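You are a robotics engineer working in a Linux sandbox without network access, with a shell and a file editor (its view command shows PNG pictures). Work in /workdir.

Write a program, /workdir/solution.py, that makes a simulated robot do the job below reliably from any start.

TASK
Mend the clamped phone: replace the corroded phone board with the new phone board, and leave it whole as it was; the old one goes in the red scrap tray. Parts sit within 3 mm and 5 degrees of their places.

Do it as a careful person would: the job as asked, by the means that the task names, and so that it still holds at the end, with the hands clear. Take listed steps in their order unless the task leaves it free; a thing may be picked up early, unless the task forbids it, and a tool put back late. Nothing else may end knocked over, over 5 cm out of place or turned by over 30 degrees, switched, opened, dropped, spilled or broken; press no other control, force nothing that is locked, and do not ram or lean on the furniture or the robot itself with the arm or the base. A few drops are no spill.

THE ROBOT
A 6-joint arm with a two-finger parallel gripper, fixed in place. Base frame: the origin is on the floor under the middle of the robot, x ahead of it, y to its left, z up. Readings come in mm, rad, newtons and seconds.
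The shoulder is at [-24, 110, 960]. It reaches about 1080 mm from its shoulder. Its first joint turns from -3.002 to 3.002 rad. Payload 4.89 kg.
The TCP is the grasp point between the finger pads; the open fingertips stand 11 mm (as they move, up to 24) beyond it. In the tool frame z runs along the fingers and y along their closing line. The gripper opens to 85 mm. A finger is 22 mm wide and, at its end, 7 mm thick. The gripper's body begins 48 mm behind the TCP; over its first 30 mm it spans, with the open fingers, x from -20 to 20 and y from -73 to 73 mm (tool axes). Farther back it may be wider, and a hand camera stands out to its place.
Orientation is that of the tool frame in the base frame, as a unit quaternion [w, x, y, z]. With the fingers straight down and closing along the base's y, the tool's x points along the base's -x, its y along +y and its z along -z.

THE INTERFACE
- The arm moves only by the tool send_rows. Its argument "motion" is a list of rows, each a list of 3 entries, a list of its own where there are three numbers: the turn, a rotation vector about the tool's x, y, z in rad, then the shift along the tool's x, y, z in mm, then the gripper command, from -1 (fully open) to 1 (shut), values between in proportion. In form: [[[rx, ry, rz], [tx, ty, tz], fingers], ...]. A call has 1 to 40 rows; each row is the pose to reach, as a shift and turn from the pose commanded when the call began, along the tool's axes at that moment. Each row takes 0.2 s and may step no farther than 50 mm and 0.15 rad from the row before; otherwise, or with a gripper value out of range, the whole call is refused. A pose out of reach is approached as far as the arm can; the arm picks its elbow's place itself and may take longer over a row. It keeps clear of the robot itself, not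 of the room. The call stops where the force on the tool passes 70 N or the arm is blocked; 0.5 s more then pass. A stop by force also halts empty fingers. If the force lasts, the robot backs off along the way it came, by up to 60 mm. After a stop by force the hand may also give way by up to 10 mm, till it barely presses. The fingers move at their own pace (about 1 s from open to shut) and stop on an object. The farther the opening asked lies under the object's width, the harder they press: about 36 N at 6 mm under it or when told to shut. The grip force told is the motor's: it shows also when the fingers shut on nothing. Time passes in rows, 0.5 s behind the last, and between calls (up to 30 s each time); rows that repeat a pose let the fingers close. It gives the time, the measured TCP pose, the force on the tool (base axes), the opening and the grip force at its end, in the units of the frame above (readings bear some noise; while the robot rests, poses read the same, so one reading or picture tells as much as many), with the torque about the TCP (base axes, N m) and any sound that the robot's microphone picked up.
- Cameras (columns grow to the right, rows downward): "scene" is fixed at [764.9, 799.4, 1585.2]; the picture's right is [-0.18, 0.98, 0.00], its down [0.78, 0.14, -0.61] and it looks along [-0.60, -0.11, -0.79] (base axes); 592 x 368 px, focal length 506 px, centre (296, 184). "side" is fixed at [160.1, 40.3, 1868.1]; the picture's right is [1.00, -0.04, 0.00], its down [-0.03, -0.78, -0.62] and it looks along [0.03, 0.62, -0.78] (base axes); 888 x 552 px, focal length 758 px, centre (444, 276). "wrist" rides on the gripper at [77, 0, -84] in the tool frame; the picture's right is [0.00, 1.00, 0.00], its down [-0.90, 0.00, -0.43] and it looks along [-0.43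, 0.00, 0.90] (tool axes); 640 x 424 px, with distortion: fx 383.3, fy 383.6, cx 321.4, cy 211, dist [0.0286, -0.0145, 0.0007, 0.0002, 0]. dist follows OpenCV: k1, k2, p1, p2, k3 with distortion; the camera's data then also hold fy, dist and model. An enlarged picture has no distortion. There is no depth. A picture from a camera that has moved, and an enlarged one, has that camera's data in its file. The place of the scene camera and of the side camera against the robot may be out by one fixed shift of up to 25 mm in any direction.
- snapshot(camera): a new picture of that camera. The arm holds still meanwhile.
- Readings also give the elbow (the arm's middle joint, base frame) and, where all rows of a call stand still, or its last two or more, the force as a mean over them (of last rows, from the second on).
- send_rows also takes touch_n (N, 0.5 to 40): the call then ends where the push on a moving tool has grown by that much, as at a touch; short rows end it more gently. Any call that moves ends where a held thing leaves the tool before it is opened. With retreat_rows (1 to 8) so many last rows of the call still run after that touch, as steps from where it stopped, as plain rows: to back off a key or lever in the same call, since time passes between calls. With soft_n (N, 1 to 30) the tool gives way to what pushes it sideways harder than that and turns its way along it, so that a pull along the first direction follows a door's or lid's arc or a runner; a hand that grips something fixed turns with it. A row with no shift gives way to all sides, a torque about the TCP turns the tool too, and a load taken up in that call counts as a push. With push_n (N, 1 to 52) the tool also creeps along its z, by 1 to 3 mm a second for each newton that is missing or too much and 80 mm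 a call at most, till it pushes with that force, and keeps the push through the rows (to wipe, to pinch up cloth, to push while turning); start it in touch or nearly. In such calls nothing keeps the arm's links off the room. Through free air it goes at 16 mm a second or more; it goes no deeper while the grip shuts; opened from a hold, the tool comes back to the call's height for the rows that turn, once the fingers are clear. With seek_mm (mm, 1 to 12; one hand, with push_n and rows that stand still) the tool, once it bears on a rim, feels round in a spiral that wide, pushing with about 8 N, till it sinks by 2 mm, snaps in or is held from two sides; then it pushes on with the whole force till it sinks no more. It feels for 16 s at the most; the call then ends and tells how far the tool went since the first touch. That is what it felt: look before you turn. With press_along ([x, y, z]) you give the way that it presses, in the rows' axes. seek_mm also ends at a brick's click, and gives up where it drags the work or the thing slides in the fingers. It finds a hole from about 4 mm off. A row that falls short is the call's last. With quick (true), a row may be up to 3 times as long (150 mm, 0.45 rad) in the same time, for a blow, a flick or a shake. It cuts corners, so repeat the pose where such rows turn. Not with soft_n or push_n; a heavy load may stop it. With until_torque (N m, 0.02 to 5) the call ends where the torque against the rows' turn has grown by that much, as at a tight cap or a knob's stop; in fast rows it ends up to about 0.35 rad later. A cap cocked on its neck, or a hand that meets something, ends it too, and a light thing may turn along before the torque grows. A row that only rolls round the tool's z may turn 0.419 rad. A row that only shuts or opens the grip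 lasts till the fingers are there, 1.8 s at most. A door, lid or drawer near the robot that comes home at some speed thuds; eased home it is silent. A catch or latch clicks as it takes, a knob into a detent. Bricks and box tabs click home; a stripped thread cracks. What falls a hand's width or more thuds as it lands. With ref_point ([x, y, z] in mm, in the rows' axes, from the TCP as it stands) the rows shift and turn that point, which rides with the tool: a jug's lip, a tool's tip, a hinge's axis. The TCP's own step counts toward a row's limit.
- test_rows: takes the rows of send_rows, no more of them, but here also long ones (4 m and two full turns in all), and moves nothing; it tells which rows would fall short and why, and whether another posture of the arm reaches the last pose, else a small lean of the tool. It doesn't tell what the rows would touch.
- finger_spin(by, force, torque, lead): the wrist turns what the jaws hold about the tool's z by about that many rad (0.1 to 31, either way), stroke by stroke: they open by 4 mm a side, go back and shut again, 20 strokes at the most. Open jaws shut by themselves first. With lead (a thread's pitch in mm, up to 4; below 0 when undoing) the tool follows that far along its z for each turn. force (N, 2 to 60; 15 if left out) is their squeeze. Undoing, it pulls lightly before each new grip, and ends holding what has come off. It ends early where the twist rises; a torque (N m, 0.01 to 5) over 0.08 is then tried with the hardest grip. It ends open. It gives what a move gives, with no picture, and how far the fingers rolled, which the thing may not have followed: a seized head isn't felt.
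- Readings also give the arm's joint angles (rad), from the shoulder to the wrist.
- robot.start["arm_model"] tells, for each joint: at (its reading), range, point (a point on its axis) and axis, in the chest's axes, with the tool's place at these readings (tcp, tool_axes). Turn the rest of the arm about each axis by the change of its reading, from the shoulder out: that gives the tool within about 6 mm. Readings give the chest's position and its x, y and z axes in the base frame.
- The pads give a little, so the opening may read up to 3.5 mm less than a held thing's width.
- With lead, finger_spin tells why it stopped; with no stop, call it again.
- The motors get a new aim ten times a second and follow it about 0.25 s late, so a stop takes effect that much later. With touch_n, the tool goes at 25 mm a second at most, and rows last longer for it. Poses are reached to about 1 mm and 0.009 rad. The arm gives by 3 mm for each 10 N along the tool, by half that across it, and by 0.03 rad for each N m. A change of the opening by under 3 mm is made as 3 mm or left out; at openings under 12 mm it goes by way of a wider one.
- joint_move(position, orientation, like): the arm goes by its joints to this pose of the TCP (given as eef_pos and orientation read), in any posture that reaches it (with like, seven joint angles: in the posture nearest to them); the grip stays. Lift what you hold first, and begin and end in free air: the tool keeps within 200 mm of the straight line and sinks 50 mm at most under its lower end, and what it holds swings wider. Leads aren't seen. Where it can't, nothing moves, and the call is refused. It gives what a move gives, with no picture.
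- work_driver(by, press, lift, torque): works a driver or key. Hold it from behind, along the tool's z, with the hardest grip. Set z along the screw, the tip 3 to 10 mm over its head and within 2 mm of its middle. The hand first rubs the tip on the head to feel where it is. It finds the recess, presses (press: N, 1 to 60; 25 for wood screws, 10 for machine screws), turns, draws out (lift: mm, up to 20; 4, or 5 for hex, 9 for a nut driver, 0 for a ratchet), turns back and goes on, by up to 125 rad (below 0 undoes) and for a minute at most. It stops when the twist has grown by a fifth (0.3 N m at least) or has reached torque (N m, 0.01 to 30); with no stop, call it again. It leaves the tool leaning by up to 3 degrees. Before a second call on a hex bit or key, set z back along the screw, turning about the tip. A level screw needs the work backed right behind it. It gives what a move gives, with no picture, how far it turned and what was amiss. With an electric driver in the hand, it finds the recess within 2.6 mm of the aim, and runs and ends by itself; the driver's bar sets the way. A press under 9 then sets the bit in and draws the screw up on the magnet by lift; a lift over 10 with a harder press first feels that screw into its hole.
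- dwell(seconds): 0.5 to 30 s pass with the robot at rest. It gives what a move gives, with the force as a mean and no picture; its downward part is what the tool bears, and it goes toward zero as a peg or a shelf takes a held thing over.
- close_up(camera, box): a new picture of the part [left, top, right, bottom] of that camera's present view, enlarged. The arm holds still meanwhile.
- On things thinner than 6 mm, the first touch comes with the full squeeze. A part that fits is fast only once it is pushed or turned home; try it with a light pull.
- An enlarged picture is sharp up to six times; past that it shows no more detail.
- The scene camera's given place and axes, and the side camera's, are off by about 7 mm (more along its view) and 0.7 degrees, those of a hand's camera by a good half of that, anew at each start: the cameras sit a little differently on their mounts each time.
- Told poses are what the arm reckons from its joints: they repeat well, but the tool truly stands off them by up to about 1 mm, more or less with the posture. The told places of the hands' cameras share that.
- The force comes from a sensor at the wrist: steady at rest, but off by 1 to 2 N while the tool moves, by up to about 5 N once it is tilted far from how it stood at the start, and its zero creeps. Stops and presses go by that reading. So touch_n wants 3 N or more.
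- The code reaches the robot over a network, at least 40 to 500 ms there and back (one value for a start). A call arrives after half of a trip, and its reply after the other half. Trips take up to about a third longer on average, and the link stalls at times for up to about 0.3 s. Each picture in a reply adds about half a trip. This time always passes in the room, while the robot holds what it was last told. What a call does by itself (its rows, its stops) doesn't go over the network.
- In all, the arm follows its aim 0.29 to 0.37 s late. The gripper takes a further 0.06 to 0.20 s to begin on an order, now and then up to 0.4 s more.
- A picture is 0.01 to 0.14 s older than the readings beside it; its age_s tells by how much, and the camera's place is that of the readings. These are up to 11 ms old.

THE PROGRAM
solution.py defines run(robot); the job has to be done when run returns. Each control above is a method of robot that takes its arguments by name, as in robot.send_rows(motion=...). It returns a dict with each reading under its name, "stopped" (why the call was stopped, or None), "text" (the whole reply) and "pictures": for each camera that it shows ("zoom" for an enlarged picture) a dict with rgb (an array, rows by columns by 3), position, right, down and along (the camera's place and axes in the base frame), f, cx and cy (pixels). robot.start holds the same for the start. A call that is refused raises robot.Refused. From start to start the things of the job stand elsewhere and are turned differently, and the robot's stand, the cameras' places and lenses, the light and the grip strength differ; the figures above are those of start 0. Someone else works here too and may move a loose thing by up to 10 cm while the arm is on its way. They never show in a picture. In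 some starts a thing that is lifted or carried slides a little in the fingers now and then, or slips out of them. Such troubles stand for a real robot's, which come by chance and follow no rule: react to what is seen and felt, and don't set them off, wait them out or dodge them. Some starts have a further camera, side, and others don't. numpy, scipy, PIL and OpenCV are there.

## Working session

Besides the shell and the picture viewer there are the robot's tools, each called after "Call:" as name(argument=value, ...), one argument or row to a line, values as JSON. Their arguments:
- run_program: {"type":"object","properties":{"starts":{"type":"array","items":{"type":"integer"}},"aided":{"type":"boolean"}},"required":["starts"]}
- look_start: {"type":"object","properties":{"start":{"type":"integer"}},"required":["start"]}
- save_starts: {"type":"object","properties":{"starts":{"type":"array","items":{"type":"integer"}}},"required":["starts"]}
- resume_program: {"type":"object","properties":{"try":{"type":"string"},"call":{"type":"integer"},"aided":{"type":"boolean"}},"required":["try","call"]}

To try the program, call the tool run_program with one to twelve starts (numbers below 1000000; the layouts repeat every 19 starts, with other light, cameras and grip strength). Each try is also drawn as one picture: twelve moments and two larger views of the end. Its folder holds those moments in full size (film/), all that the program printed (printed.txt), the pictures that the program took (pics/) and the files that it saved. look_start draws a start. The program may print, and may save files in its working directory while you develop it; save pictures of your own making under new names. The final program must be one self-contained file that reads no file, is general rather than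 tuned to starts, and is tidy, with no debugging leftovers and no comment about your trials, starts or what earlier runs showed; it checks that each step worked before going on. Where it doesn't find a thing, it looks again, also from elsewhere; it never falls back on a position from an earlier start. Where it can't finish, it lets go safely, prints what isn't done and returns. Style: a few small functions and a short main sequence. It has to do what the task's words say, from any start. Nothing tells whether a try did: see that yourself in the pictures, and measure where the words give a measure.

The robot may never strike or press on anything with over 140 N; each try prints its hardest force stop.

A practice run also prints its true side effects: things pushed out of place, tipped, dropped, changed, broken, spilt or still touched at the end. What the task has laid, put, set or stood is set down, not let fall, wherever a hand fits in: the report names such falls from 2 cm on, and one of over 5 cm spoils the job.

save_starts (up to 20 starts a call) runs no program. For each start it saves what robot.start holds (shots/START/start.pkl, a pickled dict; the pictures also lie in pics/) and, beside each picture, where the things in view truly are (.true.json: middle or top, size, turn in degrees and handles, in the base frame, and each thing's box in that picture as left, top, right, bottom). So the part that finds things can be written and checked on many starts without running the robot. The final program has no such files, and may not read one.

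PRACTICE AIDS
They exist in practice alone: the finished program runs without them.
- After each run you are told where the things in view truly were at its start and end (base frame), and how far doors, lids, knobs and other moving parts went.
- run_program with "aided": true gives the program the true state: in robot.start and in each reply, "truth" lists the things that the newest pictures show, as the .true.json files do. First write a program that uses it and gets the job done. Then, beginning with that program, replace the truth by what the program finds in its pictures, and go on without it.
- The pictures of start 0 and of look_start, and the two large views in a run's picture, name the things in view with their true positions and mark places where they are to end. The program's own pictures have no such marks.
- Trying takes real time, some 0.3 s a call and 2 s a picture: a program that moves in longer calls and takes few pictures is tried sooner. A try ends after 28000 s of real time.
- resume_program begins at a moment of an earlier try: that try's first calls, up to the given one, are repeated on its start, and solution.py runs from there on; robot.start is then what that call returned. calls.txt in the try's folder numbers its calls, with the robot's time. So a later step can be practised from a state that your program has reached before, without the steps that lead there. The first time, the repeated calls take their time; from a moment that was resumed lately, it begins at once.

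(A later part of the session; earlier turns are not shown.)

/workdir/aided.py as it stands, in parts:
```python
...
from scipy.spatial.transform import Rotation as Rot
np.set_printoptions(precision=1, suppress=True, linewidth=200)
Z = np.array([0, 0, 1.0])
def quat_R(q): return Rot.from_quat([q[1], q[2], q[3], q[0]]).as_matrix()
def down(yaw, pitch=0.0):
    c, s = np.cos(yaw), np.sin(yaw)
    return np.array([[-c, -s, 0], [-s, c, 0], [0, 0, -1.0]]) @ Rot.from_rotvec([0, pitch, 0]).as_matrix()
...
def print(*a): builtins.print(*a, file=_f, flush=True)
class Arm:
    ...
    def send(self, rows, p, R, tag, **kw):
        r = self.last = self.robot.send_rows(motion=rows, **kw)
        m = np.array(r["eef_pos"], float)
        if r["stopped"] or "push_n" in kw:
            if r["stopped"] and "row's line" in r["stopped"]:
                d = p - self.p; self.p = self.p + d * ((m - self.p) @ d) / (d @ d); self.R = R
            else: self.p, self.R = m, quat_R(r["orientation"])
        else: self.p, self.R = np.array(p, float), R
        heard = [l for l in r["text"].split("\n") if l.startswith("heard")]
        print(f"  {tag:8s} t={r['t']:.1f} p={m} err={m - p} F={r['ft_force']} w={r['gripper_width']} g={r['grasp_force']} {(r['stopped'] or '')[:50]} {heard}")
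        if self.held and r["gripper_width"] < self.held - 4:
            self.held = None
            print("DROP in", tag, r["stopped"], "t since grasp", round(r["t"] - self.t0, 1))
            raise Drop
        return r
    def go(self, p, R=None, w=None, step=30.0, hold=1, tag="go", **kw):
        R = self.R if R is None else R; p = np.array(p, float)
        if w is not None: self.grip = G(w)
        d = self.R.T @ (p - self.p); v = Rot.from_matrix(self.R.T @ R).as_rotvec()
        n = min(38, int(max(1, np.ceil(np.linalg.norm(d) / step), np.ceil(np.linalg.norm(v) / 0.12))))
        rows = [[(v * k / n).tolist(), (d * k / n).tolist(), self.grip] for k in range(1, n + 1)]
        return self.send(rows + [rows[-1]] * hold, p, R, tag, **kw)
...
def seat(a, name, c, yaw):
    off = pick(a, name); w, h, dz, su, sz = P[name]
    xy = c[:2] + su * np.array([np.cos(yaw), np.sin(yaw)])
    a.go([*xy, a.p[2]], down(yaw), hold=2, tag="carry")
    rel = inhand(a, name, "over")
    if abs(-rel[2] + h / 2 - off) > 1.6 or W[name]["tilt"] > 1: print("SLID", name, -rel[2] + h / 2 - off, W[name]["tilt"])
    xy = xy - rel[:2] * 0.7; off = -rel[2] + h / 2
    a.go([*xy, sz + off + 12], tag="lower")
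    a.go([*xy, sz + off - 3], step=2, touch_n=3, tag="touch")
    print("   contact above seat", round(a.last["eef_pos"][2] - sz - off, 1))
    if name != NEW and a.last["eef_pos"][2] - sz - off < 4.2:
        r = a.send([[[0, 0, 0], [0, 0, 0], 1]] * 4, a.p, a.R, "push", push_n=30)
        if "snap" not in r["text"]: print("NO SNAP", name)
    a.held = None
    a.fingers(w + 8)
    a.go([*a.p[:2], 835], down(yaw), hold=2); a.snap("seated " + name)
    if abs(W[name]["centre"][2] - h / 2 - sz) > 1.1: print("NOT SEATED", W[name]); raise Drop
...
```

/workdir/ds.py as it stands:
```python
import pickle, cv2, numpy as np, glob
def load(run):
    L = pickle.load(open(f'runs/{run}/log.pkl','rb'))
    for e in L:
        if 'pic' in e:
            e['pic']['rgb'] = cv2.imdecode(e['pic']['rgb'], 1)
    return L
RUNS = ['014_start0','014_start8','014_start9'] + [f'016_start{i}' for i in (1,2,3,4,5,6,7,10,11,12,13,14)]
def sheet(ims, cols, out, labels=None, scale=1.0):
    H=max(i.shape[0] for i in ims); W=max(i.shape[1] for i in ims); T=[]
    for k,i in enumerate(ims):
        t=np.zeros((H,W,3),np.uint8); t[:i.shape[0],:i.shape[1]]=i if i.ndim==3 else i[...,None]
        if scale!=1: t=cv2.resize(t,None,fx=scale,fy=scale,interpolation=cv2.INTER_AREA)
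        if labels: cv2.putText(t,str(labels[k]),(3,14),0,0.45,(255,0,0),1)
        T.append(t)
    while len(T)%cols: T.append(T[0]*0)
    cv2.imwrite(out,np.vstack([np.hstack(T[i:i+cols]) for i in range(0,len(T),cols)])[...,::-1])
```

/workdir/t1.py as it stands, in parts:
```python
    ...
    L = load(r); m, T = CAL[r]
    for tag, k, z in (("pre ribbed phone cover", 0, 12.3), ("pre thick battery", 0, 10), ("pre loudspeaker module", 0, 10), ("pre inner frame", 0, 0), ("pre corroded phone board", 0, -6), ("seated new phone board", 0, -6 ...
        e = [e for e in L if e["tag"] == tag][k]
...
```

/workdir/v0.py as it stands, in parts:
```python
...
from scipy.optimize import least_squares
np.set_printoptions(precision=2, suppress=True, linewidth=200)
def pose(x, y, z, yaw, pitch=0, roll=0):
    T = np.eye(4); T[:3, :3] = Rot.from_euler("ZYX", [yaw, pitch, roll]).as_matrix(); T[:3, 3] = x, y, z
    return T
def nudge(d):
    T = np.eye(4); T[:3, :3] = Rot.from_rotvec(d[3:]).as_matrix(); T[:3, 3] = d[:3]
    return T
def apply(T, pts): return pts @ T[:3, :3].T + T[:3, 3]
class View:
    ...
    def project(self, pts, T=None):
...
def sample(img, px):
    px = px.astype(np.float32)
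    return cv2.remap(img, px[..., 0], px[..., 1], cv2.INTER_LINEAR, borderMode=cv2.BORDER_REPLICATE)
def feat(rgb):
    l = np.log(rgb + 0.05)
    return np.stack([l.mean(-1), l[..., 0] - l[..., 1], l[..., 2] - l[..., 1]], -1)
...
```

View /workdir/view/a.png

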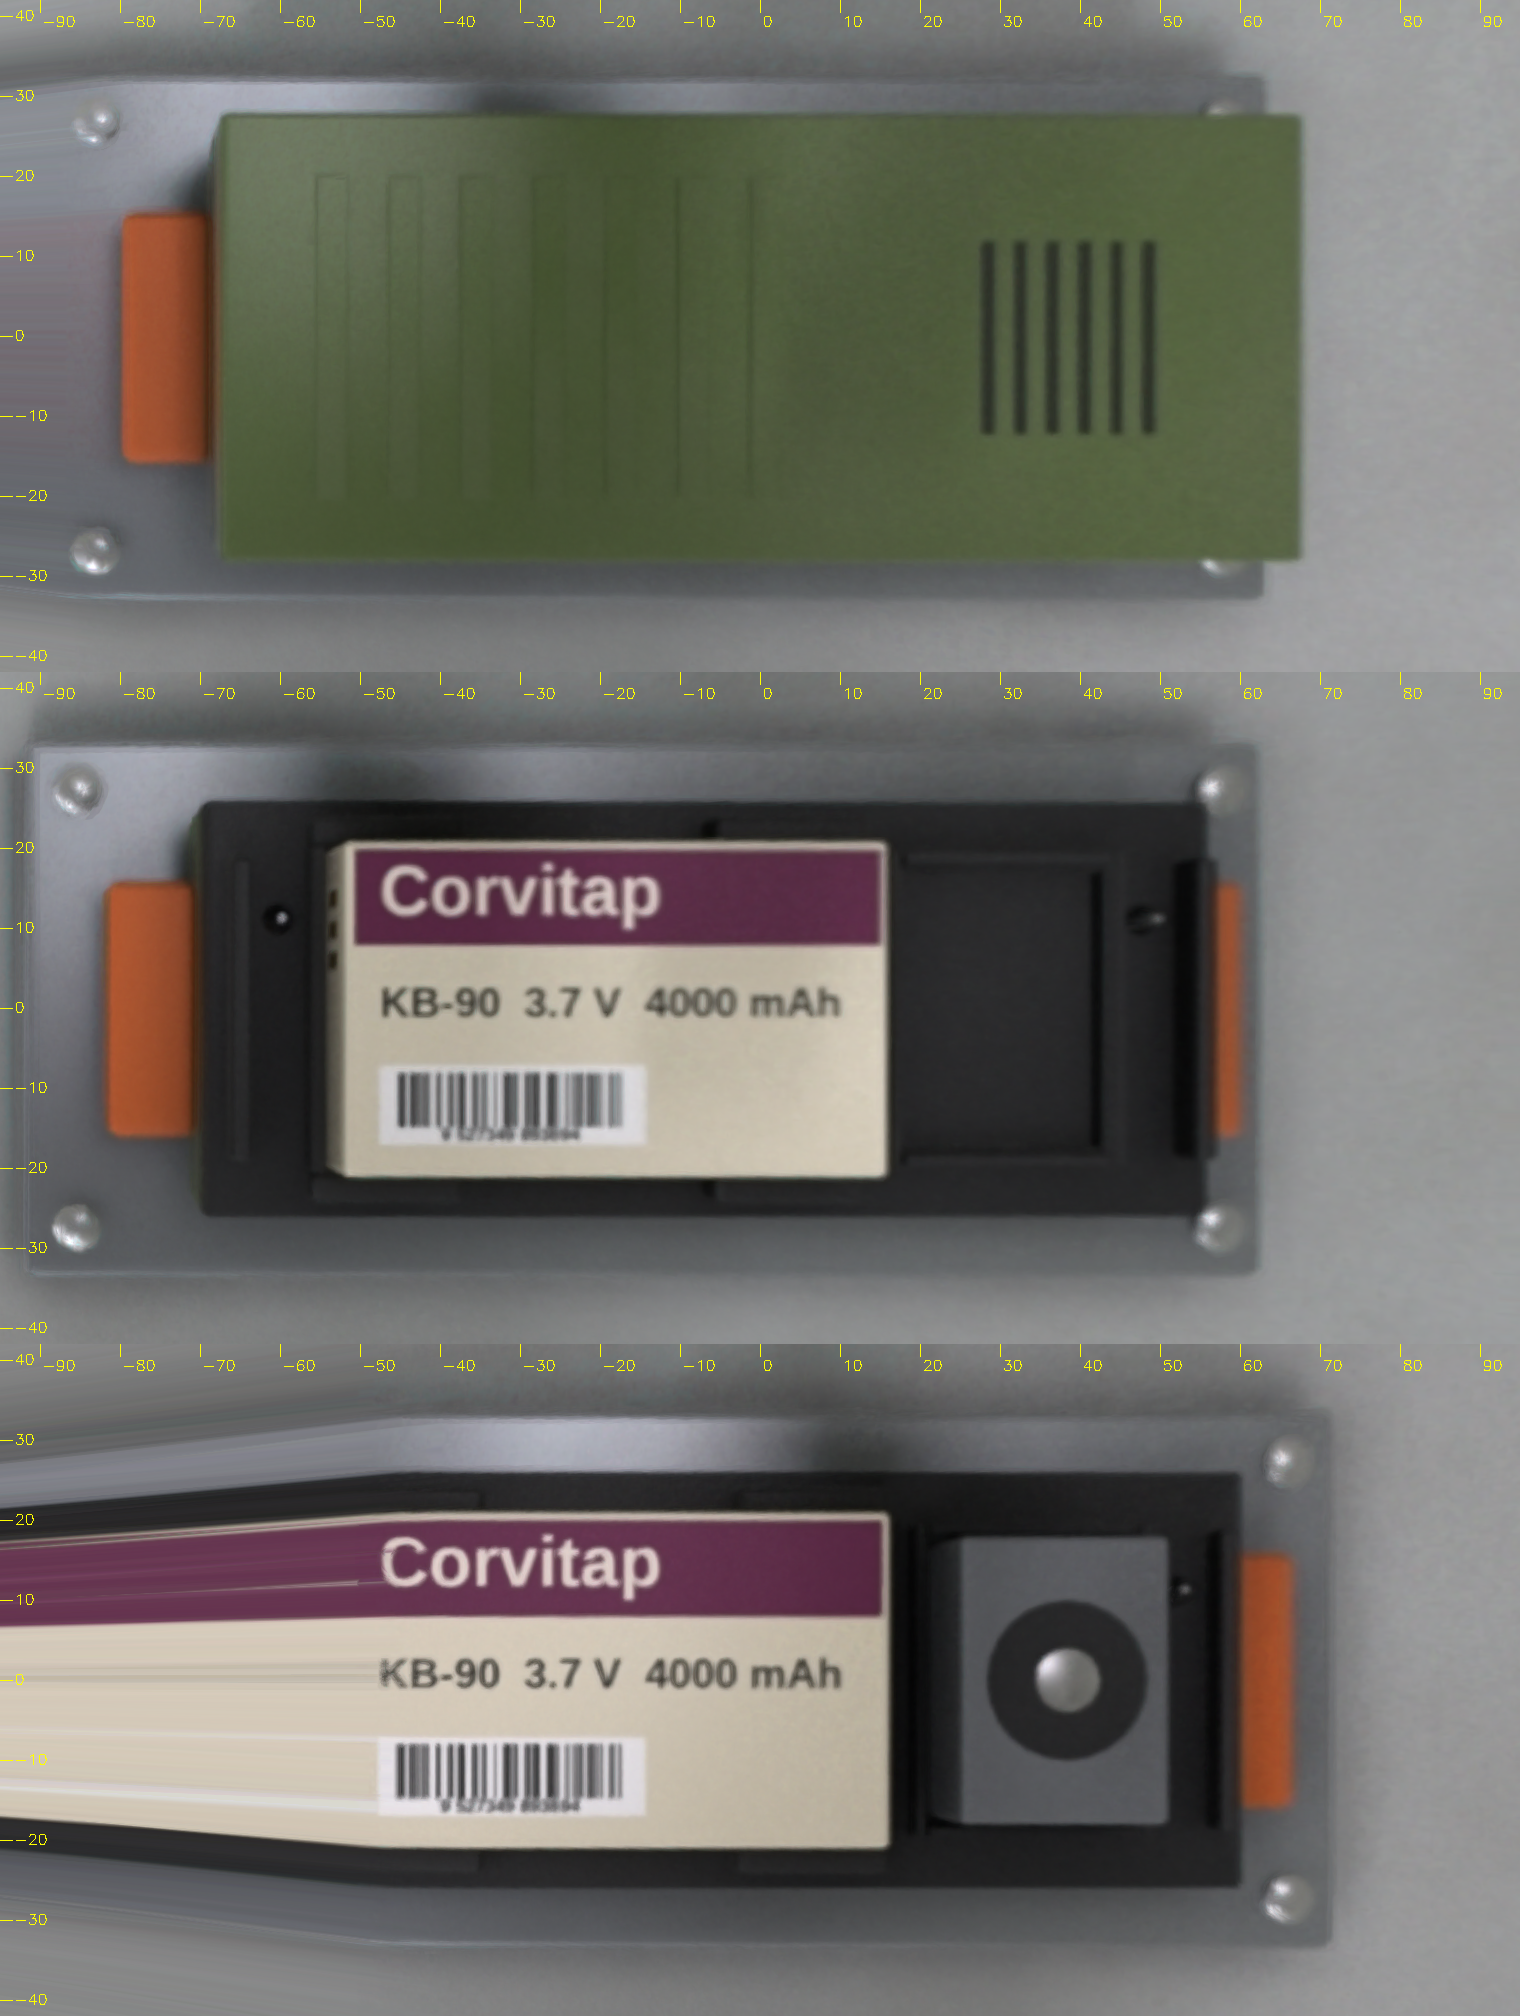

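View /workdir/view/b.png

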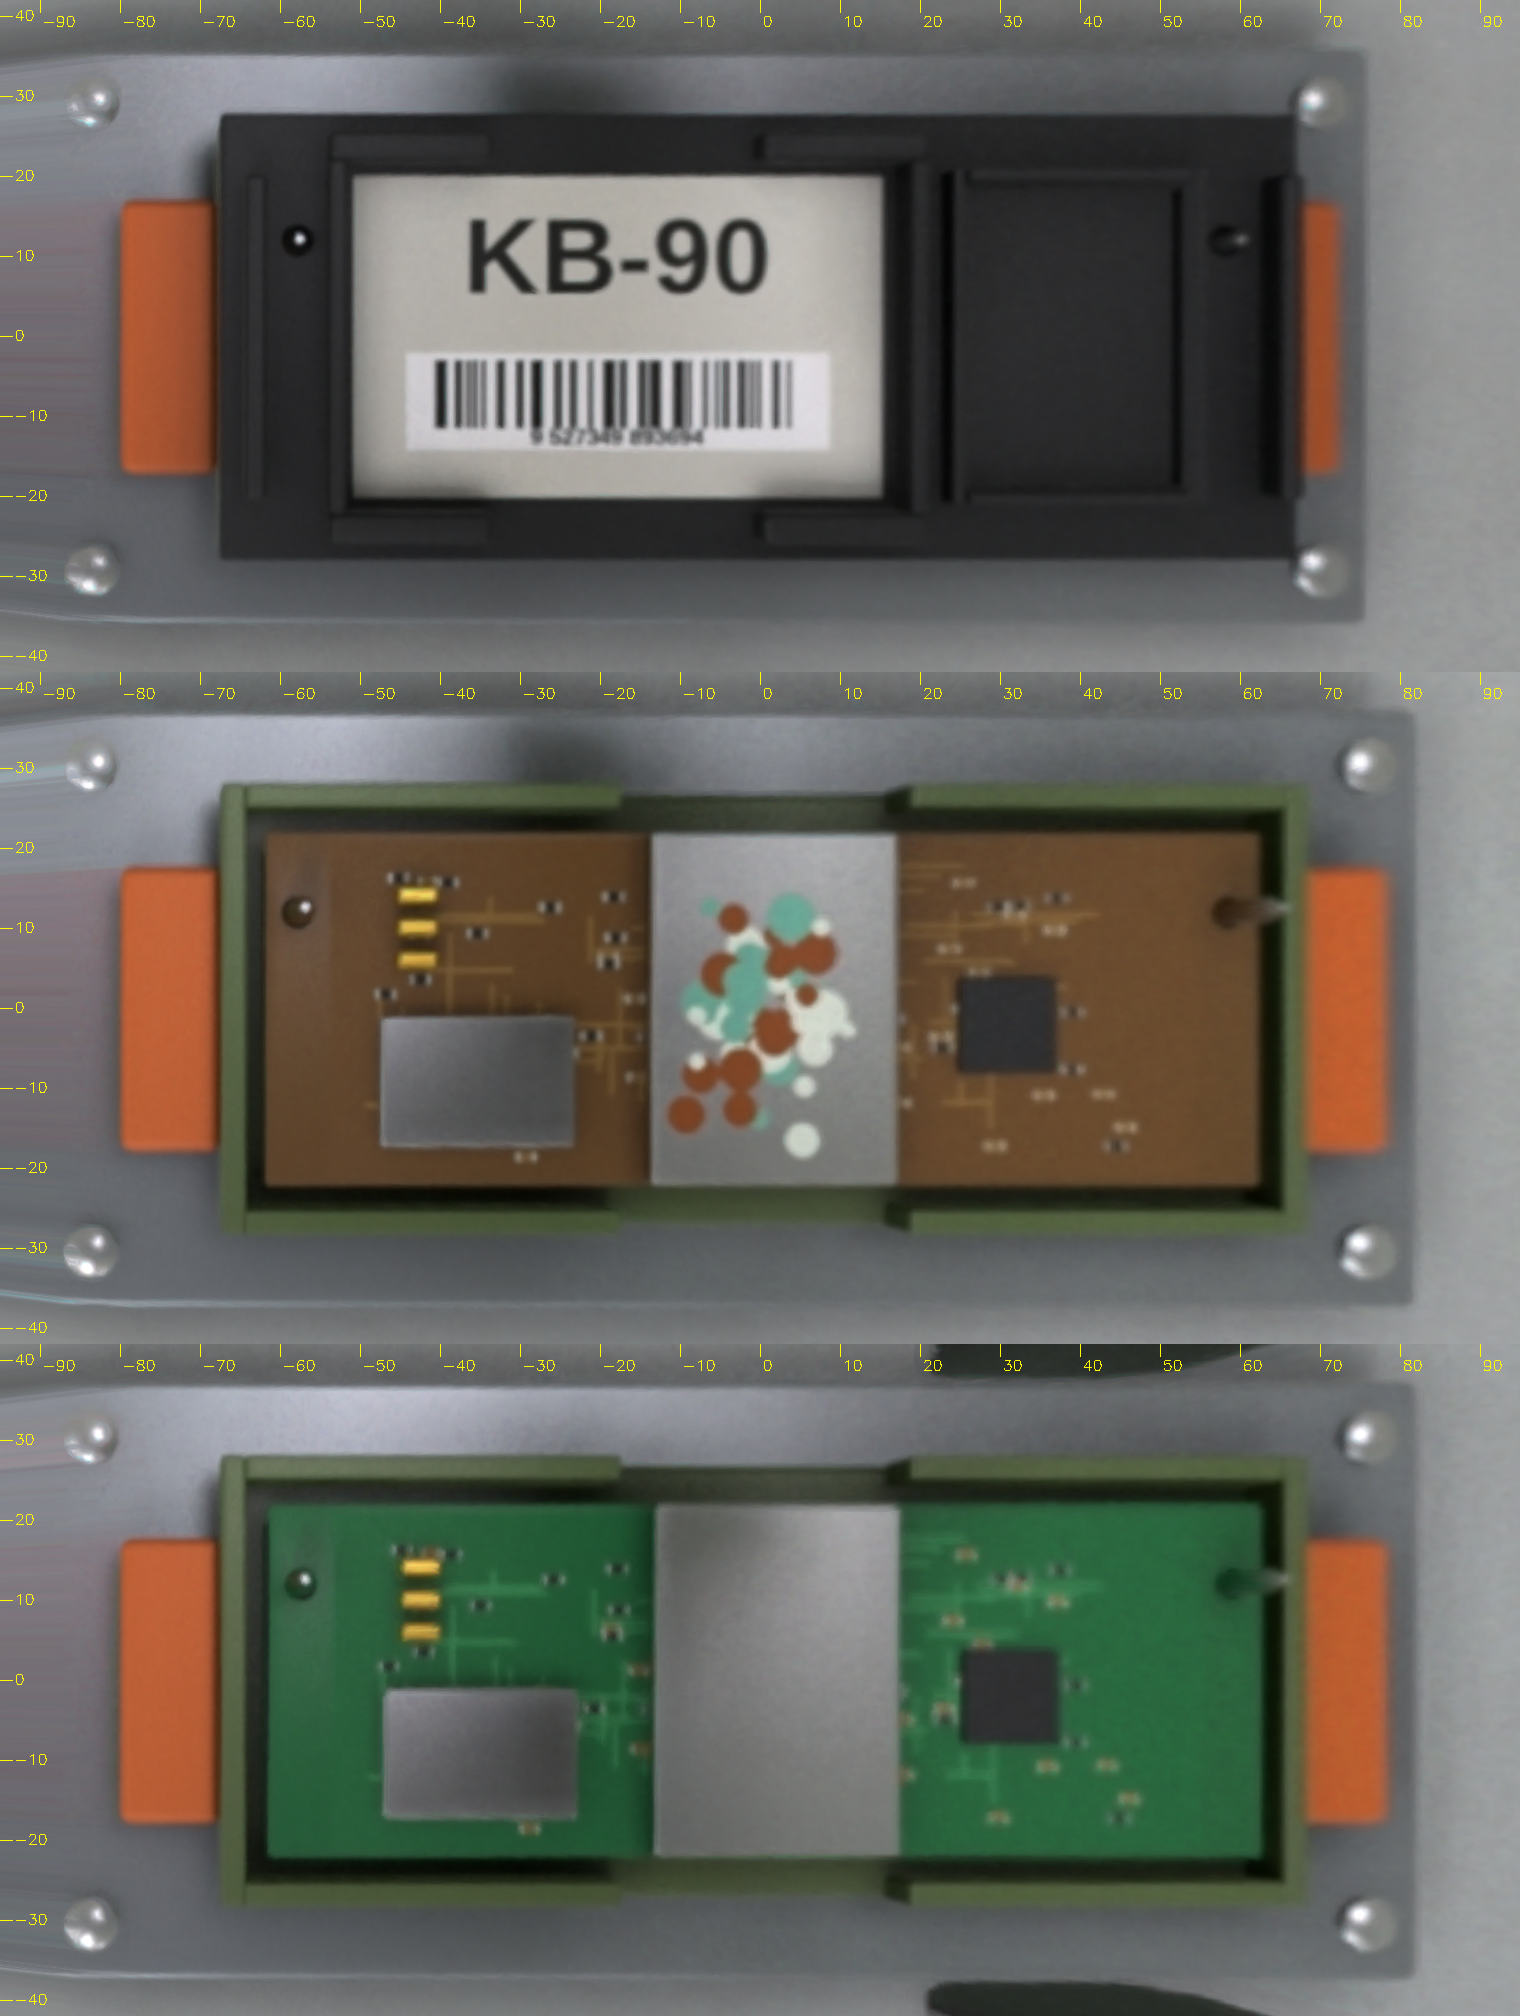

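```bash
cd /workdir && cat > t2.py <<'EOF'
from v0 import *
from ds import *
import pickle
import matplotlib; matplotlib.use("Agg")
EOF
python t2.py 2>&1 | tail -1
cat > t2.py <<'EOF'
from v0 import *
from ds import *
import pickle
CAL = pickle.load(open("cal.pkl", "rb"))
REG = {"ribbed phone cover": [("olive", -62, 62, 15, 25, 6), ("olive", -62, 62, -25, -15, 6)],
 "thick battery": [("cream", 10, 30, -18, -5, 5), ("cream", -30, 30, 4, 6, 5), ("purple", 10, 31, 11, 17, 5)],
 "loudspeaker module": [("slate", -10, 10, 12, 16, 5), ("slate", -10, 10, -16, -12, 5), ("ring", -2, 2, 6, 8, 5), ("ring", -2, 2, -8, -6, 5), ("dome", -2, 2, -2, 2, 5)],
 "inner frame": [("black", 22, 62, -25, 25, 0.5), ("black", -65, -55, -25, 25, 0.5), ("label", 4, 12, 0, 17, 0.5), ("label", -48, -40, 0, 17, 0.5)],
 "corroded phone board": [("brown", 42, 56, -18, 8, -1), ("brown", -58, -50, -18, 8, -1), ("shield", -44, -28, -14, -4, 1), ("chip", 27, 33, -5, 1, 0)],
 "new phone board": [("green", 42, 56, -18, 8, -1), ("green", -58, -50, -18, 8, -1), ("shield", -44, -28, -14, -4, 1), ("shield", -12, 12, -18, 18, 2), ("chip", 27, 33, -5, 1, 0)],
 "red scrap tray": [("red", -70, -40, -30, 30, -6), ("red", 40, 70, -30, 30, -6)]}
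F = {}
for r in RUNS:
    L = load(r); m, Tp = CAL[r]
    for e in L:
        if "pic" not in e or e["cam"] != "wrist": continue
        V = View(e["pic"], nudge(m))
        name = "red scrap tray" if e["tag"] == "tray" else e["tag"].split(" ", 1)[-1]
        todo = []
        if name in REG and not (e["tag"].startswith("put corr")):
            t = [t for t in e["truth"] if t["name"] == name and "centre" in t]
            if t: todo = [(c, pose(*t[0]["centre"], np.radians(t[0]["yaw"])), *b) for c, *b in REG[name]]
        if e["tag"] == "pre thick battery" and np.linalg.norm(np.subtract(e["p"][:2], Tp[:2, 3])) < 30:
            todo += [("plate", Tp, -60, 60, 33, 36, -15), ("plate", Tp, -60, 60, -36, -33, -15), ("orange", Tp, -78, -70, -12, 12, -5), ("table", Tp, -60, 30, -80, -42, -25), ("table", Tp, -60, 30, 42, 60, -25)]
        for c, T, u0, u1, v0, v1, z in todo:
            u, v = np.meshgrid(np.linspace(u0, u1, 8), np.linspace(v0, v1, 6))
            px = V.project(apply(T, np.stack([u, v, 0 * u + z], -1)))
            ok = (px[..., 1] > 2) & (px[..., 1] < 420)
            F.setdefault(c, []).append(feat(sample(cv2.GaussianBlur(V.rgb, (0, 0), 0.8), px))[ok])
for c, f in F.items():
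    f = np.vstack(f); print(f"{c:8s}", len(f), *[np.percentile(f[:, k], [1, 10, 50, 90, 99]) for k in range(3)])
pickle.dump(F, open("col.pkl", "wb"))
im = np.full((900, 1200, 3), 255, np.uint8)
rng = np.random.default_rng(0)
for c, f in F.items():
    f = np.vstack(f); f = f[rng.choice(len(f), min(len(f), 1500), replace=False)]; col = [int(x) for x in rng.integers(0, 220, 3)]
    for l, a, b in f: cv2.circle(im, (int(500 + a * 450), int(300 - b * 450)), 1, col, -1)
    l, a, b = np.median(f, 0); cv2.putText(im, c, (int(500 + a * 450), int(300 - b * 450)), 0, 0.6, (0, 0, 0), 1)
cv2.imwrite("view/a.png", im)
EOF
python t2.py
```

```text
ModuleNotFoundError: No module named 'matplotlib'
olive    10896 [-1.1  -0.8  -0.56 -0.33 -0.02] [-0.42 -0.15 -0.12 -0.09 -0.05] [-0.48 -0.42 -0.36 -0.26 -0.11]
slate    11616 [-1.42 -1.19 -0.65 -0.3  -0.19] [-0.11 -0.04 -0.02 -0.    0.02] [-0.03  0.    0.04  0.05  0.06]
ring     11616 [-1.82 -1.7  -1.39 -1.03 -0.86] [-0.09 -0.04 -0.    0.03  0.05] [-0.09 -0.05 -0.    0.04  0.06]
dome     5808 [-0.96 -0.44 -0.28 -0.05  0.39] [-0.09 -0.01  0.    0.01  0.03] [-0.06 -0.05 -0.03  0.01  0.05]
cream    11520 [-0.26  0.01  0.28  0.45  0.52] [-0.14  0.03  0.04  0.05  0.07] [-0.12 -0.11 -0.09 -0.08 -0.06]
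purple   5760 [-1.05 -0.84 -0.68 -0.51 -0.39] [0.43 0.55 0.63 0.68 0.73] [0.22 0.35 0.4  0.44 0.48]
plate    1440 [-0.76 -0.51 -0.35 -0.06  0.15] [-0.22 -0.05 -0.03 -0.01  0.  ] [-0.02  0.    0.02  0.05  0.08]
orange   720 [-0.65 -0.56 -0.43 -0.33 -0.2 ] [0.44 0.59 0.65 0.68 0.7 ] [-0.6  -0.56 -0.49 -0.42 -0.37]
table    1440 [-1.02 -0.35 -0.07  0.11  0.23] [-0.21 -0.03 -0.01  0.    0.01] [-0.04 -0.01 -0.    0.01  0.03]
black    11238 [-1.92 -1.26 -1.03 -0.82 -0.66] [-0.22 -0.03  0.    0.02  0.05] [-0.04 -0.    0.03  0.05  0.08]
label    11520 [-0.1   0.01  0.3   0.45  0.52] [-0.23  0.    0.02  0.03  0.04] [-0.06 -0.05 -0.03 -0.02 -0.01]
red      1440 [-1.46 -0.98 -0.59 -0.3  -0.16] [0.47 0.58 0.78 0.88 0.96] [-0.14 -0.1  -0.06 -0.    0.06]
brown    4320 [-0.81 -0.67 -0.55 -0.32 -0.19] [-0.05  0.21  0.29  0.32  0.34] [-0.49 -0.46 -0.39 -0.29 -0.17]
shield   7920 [-0.95 -0.74 -0.41 -0.01  0.38] [-0.33 -0.04 -0.01  0.01  0.03] [-0.06 -0.04  0.01  0.04  0.08]
chip     5040 [-1.2  -1.1  -0.96 -0.72 -0.59] [-0.33 -0.05 -0.01  0.02  0.03] [-0.03 -0.    0.02  0.05  0.12]
green    5760 [-0.9  -0.81 -0.69 -0.49 -0.29] [-0.93 -0.86 -0.77 -0.65 -0.44] [-0.5  -0.47 -0.43 -0.38 -0.26]
```

View /workdir/view/a.png

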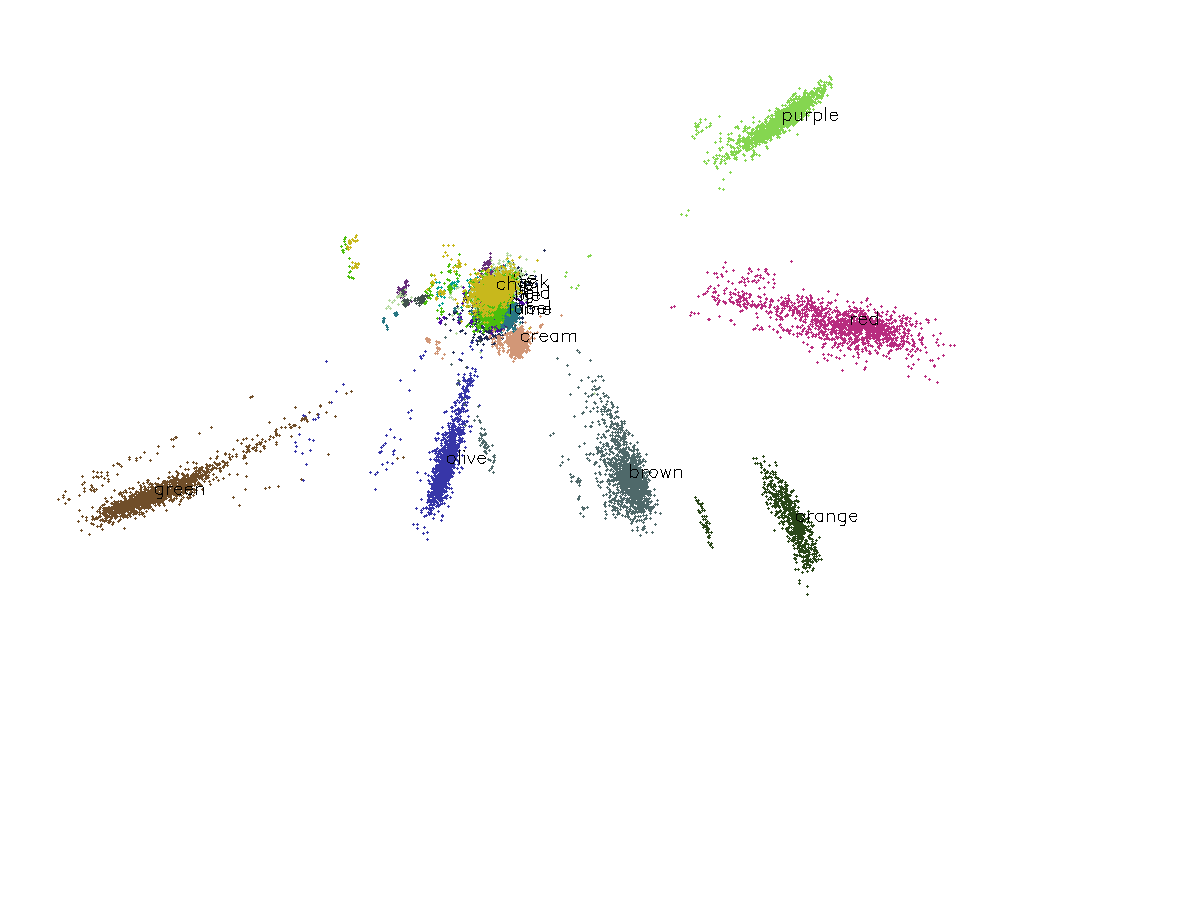

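```bash
cd /workdir && python - <<'EOF'
s = open('aided.py').read()
s = s.replace('''        if r["stopped"] or "push_n" in kw:
            if r["stopped"] and "row's line" in r["stopped"]:
                d = p - self.p; self.p = self.p + d * ((m - self.p) @ d) / (d @ d); self.R = R
            else: self.p, self.R = m, quat_R(r["orientation"])
        else: self.p, self.R = np.array(p, float), R
''', '''        self.p, self.R = m, quat_R(r["orientation"])
        if "push_n" in kw: print([l for l in r["text"].split("\\n") if not l.startswith(("joint", "chest", "elbow"))])
        tag += " " + str(np.degrees(Rot.from_matrix(R.T @ self.R).as_rotvec()).round(2).tolist())
''')
s = s.replace('''        if "snap" not in r["text"]: print("NO SNAP", name)
''', '''        if "snap" not in r["text"]: print("NO SNAP", name)
        a.send([[[0, 0, 0], [0, 0, 0], 1]] * 3, a.p, a.R, "unload", push_n=2)
''')
s = s.replace('''    a.go([*xy, sz + off + 12], tag="lower")
''', '''    a.go([*xy, sz + off + 12], down(yaw), tag="lower")
    a.go([*xy, sz + off + 8], down(yaw), tag="lower2")
    a.go([*xy, sz + off + 7], down(yaw), tag="lower3")
''')
s = s.replace("np.set_printoptions(precision=1", "np.set_printoptions(precision=2")
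open('solution.py','w').write(s)
EOF
```

```text
(no output)
```

Call:
run_program(
  starts=[15,16,17,18],
  aided=true,
)

```text
start 15: the program ran to its end; ended at 345 s after 217 calls; force stops 0; side effects: none; picture: runs/017_start15/film.png
truly, at the start (base frame, mm): new phone board middle [218.0, 639.0, 763.0], turned 37.0 degrees; inner frame middle [364.0, 736.0, 774.0], turned 45.0 degrees; ribbed phone cover middle [364.0, 736.0, 781.0], turned 45.0 degrees; red scrap tray top [399.0, 514.0, 754.0], turned -153.0 degrees
truly, at the end (base frame, mm): new phone board middle [364.0, 736.0, 770.0], turned 45.0 degrees; inner frame middle [364.0, 736.0, 774.0], turned 45.0 degrees; ribbed phone cover middle [364.0, 736.0, 781.0], turned 45.0 degrees; corroded phone board middle [399.0, 514.0, 756.0], turned 27.0 degrees; red scrap tray top [399.0, 514.0, 754.0], turned -153.0 degrees; board rest middle [218.0, 639.0, 755.0], turned 37.0 degrees; phone leaflet middle [176.0, 890.0, 883.0], turned 33.0 degrees; red scrap tray middle [399.0, 514.0, 760.0], turned -153.0 degrees; tall cell comb middle [590.0, 899.0, 762.0], turned 135.0 degrees; flat cell comb middle [499.0, 991.0, 754.0], turned 135.0 degrees; power bank base middle [654.0, 1026.0, 800.0], turned 45.0 degrees; charge board middle [576.0, 1104.0, 766.0], turned 45.0 degrees

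start 16: the program ran to its end; ended at 271 s after 202 calls; force stops 0; side effects: none; picture: runs/017_start16/film.png
truly, at the start (base frame, mm): new phone board middle [449.0, 605.0, 763.0], turned 41.0 degrees; inner frame middle [470.0, 772.0, 774.0], turned 45.0 degrees; ribbed phone cover middle [470.0, 772.0, 781.0], turned 45.0 degrees; red scrap tray top [242.0, 699.0, 754.0], turned -118.0 degrees
truly, at the end (base frame, mm): new phone board middle [470.0, 772.0, 770.0], turned 45.0 degrees; inner frame middle [470.0, 772.0, 774.0], turned 45.0 degrees; ribbed phone cover middle [470.0, 772.0, 781.0], turned 45.0 degrees; red scrap tray top [242.0, 699.0, 754.0], turned -118.0 degrees; board rest middle [449.0, 605.0, 755.0], turned 41.0 degrees; red scrap tray middle [242.0, 699.0, 760.0], turned -118.0 degrees; phone leaflet middle [276.0, 993.0, 883.0], turned 44.0 degrees; tall cell comb middle [696.0, 934.0, 762.0], turned 135.0 degrees; flat cell comb middle [604.0, 1026.0, 754.0], turned 135.0 degrees; power bank base middle [760.0, 1062.0, 800.0], turned 45.0 degrees

start 17: the program ran to its end; ended at 449 s after 249 calls; force stops 0; side effects: none; picture: runs/017_start17/film.png
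truly, at the start (base frame, mm): new phone board middle [206.0, 576.0, 763.0], turned 71.0 degrees; inner frame middle [293.0, 736.0, 774.0], turned 45.0 degrees; ribbed phone cover middle [293.0, 736.0, 781.0], turned 45.0 degrees; red scrap tray top [74.0, 637.0, 754.0], turned 43.0 degrees; red scrap tray middle [74.0, 637.0, 760.0], turned 43.0 degrees; phone leaflet middle [64.0, 929.0, 883.0], turned 43.0 degrees
truly, at the end (base frame, mm): new phone board middle [293.0, 736.0, 770.0], turned 45.0 degrees; inner frame middle [293.0, 736.0, 774.0], turned 45.0 degrees; ribbed phone cover middle [293.0, 736.0, 781.0], turned 45.0 degrees; red scrap tray top [74.0, 637.0, 754.0], turned 43.0 degrees; board rest middle [206.0, 576.0, 755.0], turned 71.0 degrees; red scrap tray middle [74.0, 637.0, 760.0], turned 43.0 degrees; phone leaflet middle [64.0, 929.0, 883.0], turned 43.0 degrees; tall cell comb middle [520.0, 899.0, 762.0], turned 135.0 degrees; flat cell comb middle [428.0, 991.0, 754.0], turned 135.0 degrees; power bank base middle [583.0, 1026.0, 800.0], turned 45.0 degrees; charge board middle [506.0, 1104.0, 766.0], turned 45.0 degrees

start 18: the program ran to its end; ended at 313 s after 202 calls; force stops 0; side effects: none; picture: runs/017_start18/film.png
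truly, at the start (base frame, mm): new phone board middle [486.0, 233.0, 763.0], turned -10.0 degrees; inner frame middle [678.0, 363.0, 774.0], turned 0.0 degrees; ribbed phone cover middle [678.0, 363.0, 781.0], turned 0.0 degrees; red scrap tray top [423.0, 452.0, 754.0], turned 14.0 degrees; red scrap tray middle [423.0, 452.0, 760.0], turned 14.0 degrees; phone leaflet middle [588.0, 653.0, 883.0], turned 4.0 degrees
truly, at the end (base frame, mm): new phone board middle [678.0, 363.0, 770.0], turned 0.0 degrees; inner frame middle [678.0, 363.0, 774.0], turned 0.0 degrees; ribbed phone cover middle [678.0, 363.0, 781.0], turned 0.0 degrees; corroded phone board middle [423.0, 452.0, 756.0], turned 14.0 degrees; red scrap tray top [423.0, 452.0, 754.0], turned 14.0 degrees; board rest middle [486.0, 233.0, 755.0], turned -10.0 degrees; phone leaflet middle [588.0, 653.0, 883.0], turned 4.0 degrees; red scrap tray middle [423.0, 452.0, 760.0], turned 14.0 degrees; tall cell comb middle [953.0, 318.0, 762.0], turned 90.0 degrees; flat cell comb middle [953.0, 448.0, 754.0], turned 90.0 degrees; power bank base middle [1088.0, 363.0, 800.0], turned 0.0 degrees; charge board middle [1088.0, 473.0, 766.0], turned 0.0 degrees; short board rest middle [1088.0, 473.0, 755.0], turned 0.0 degrees
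```

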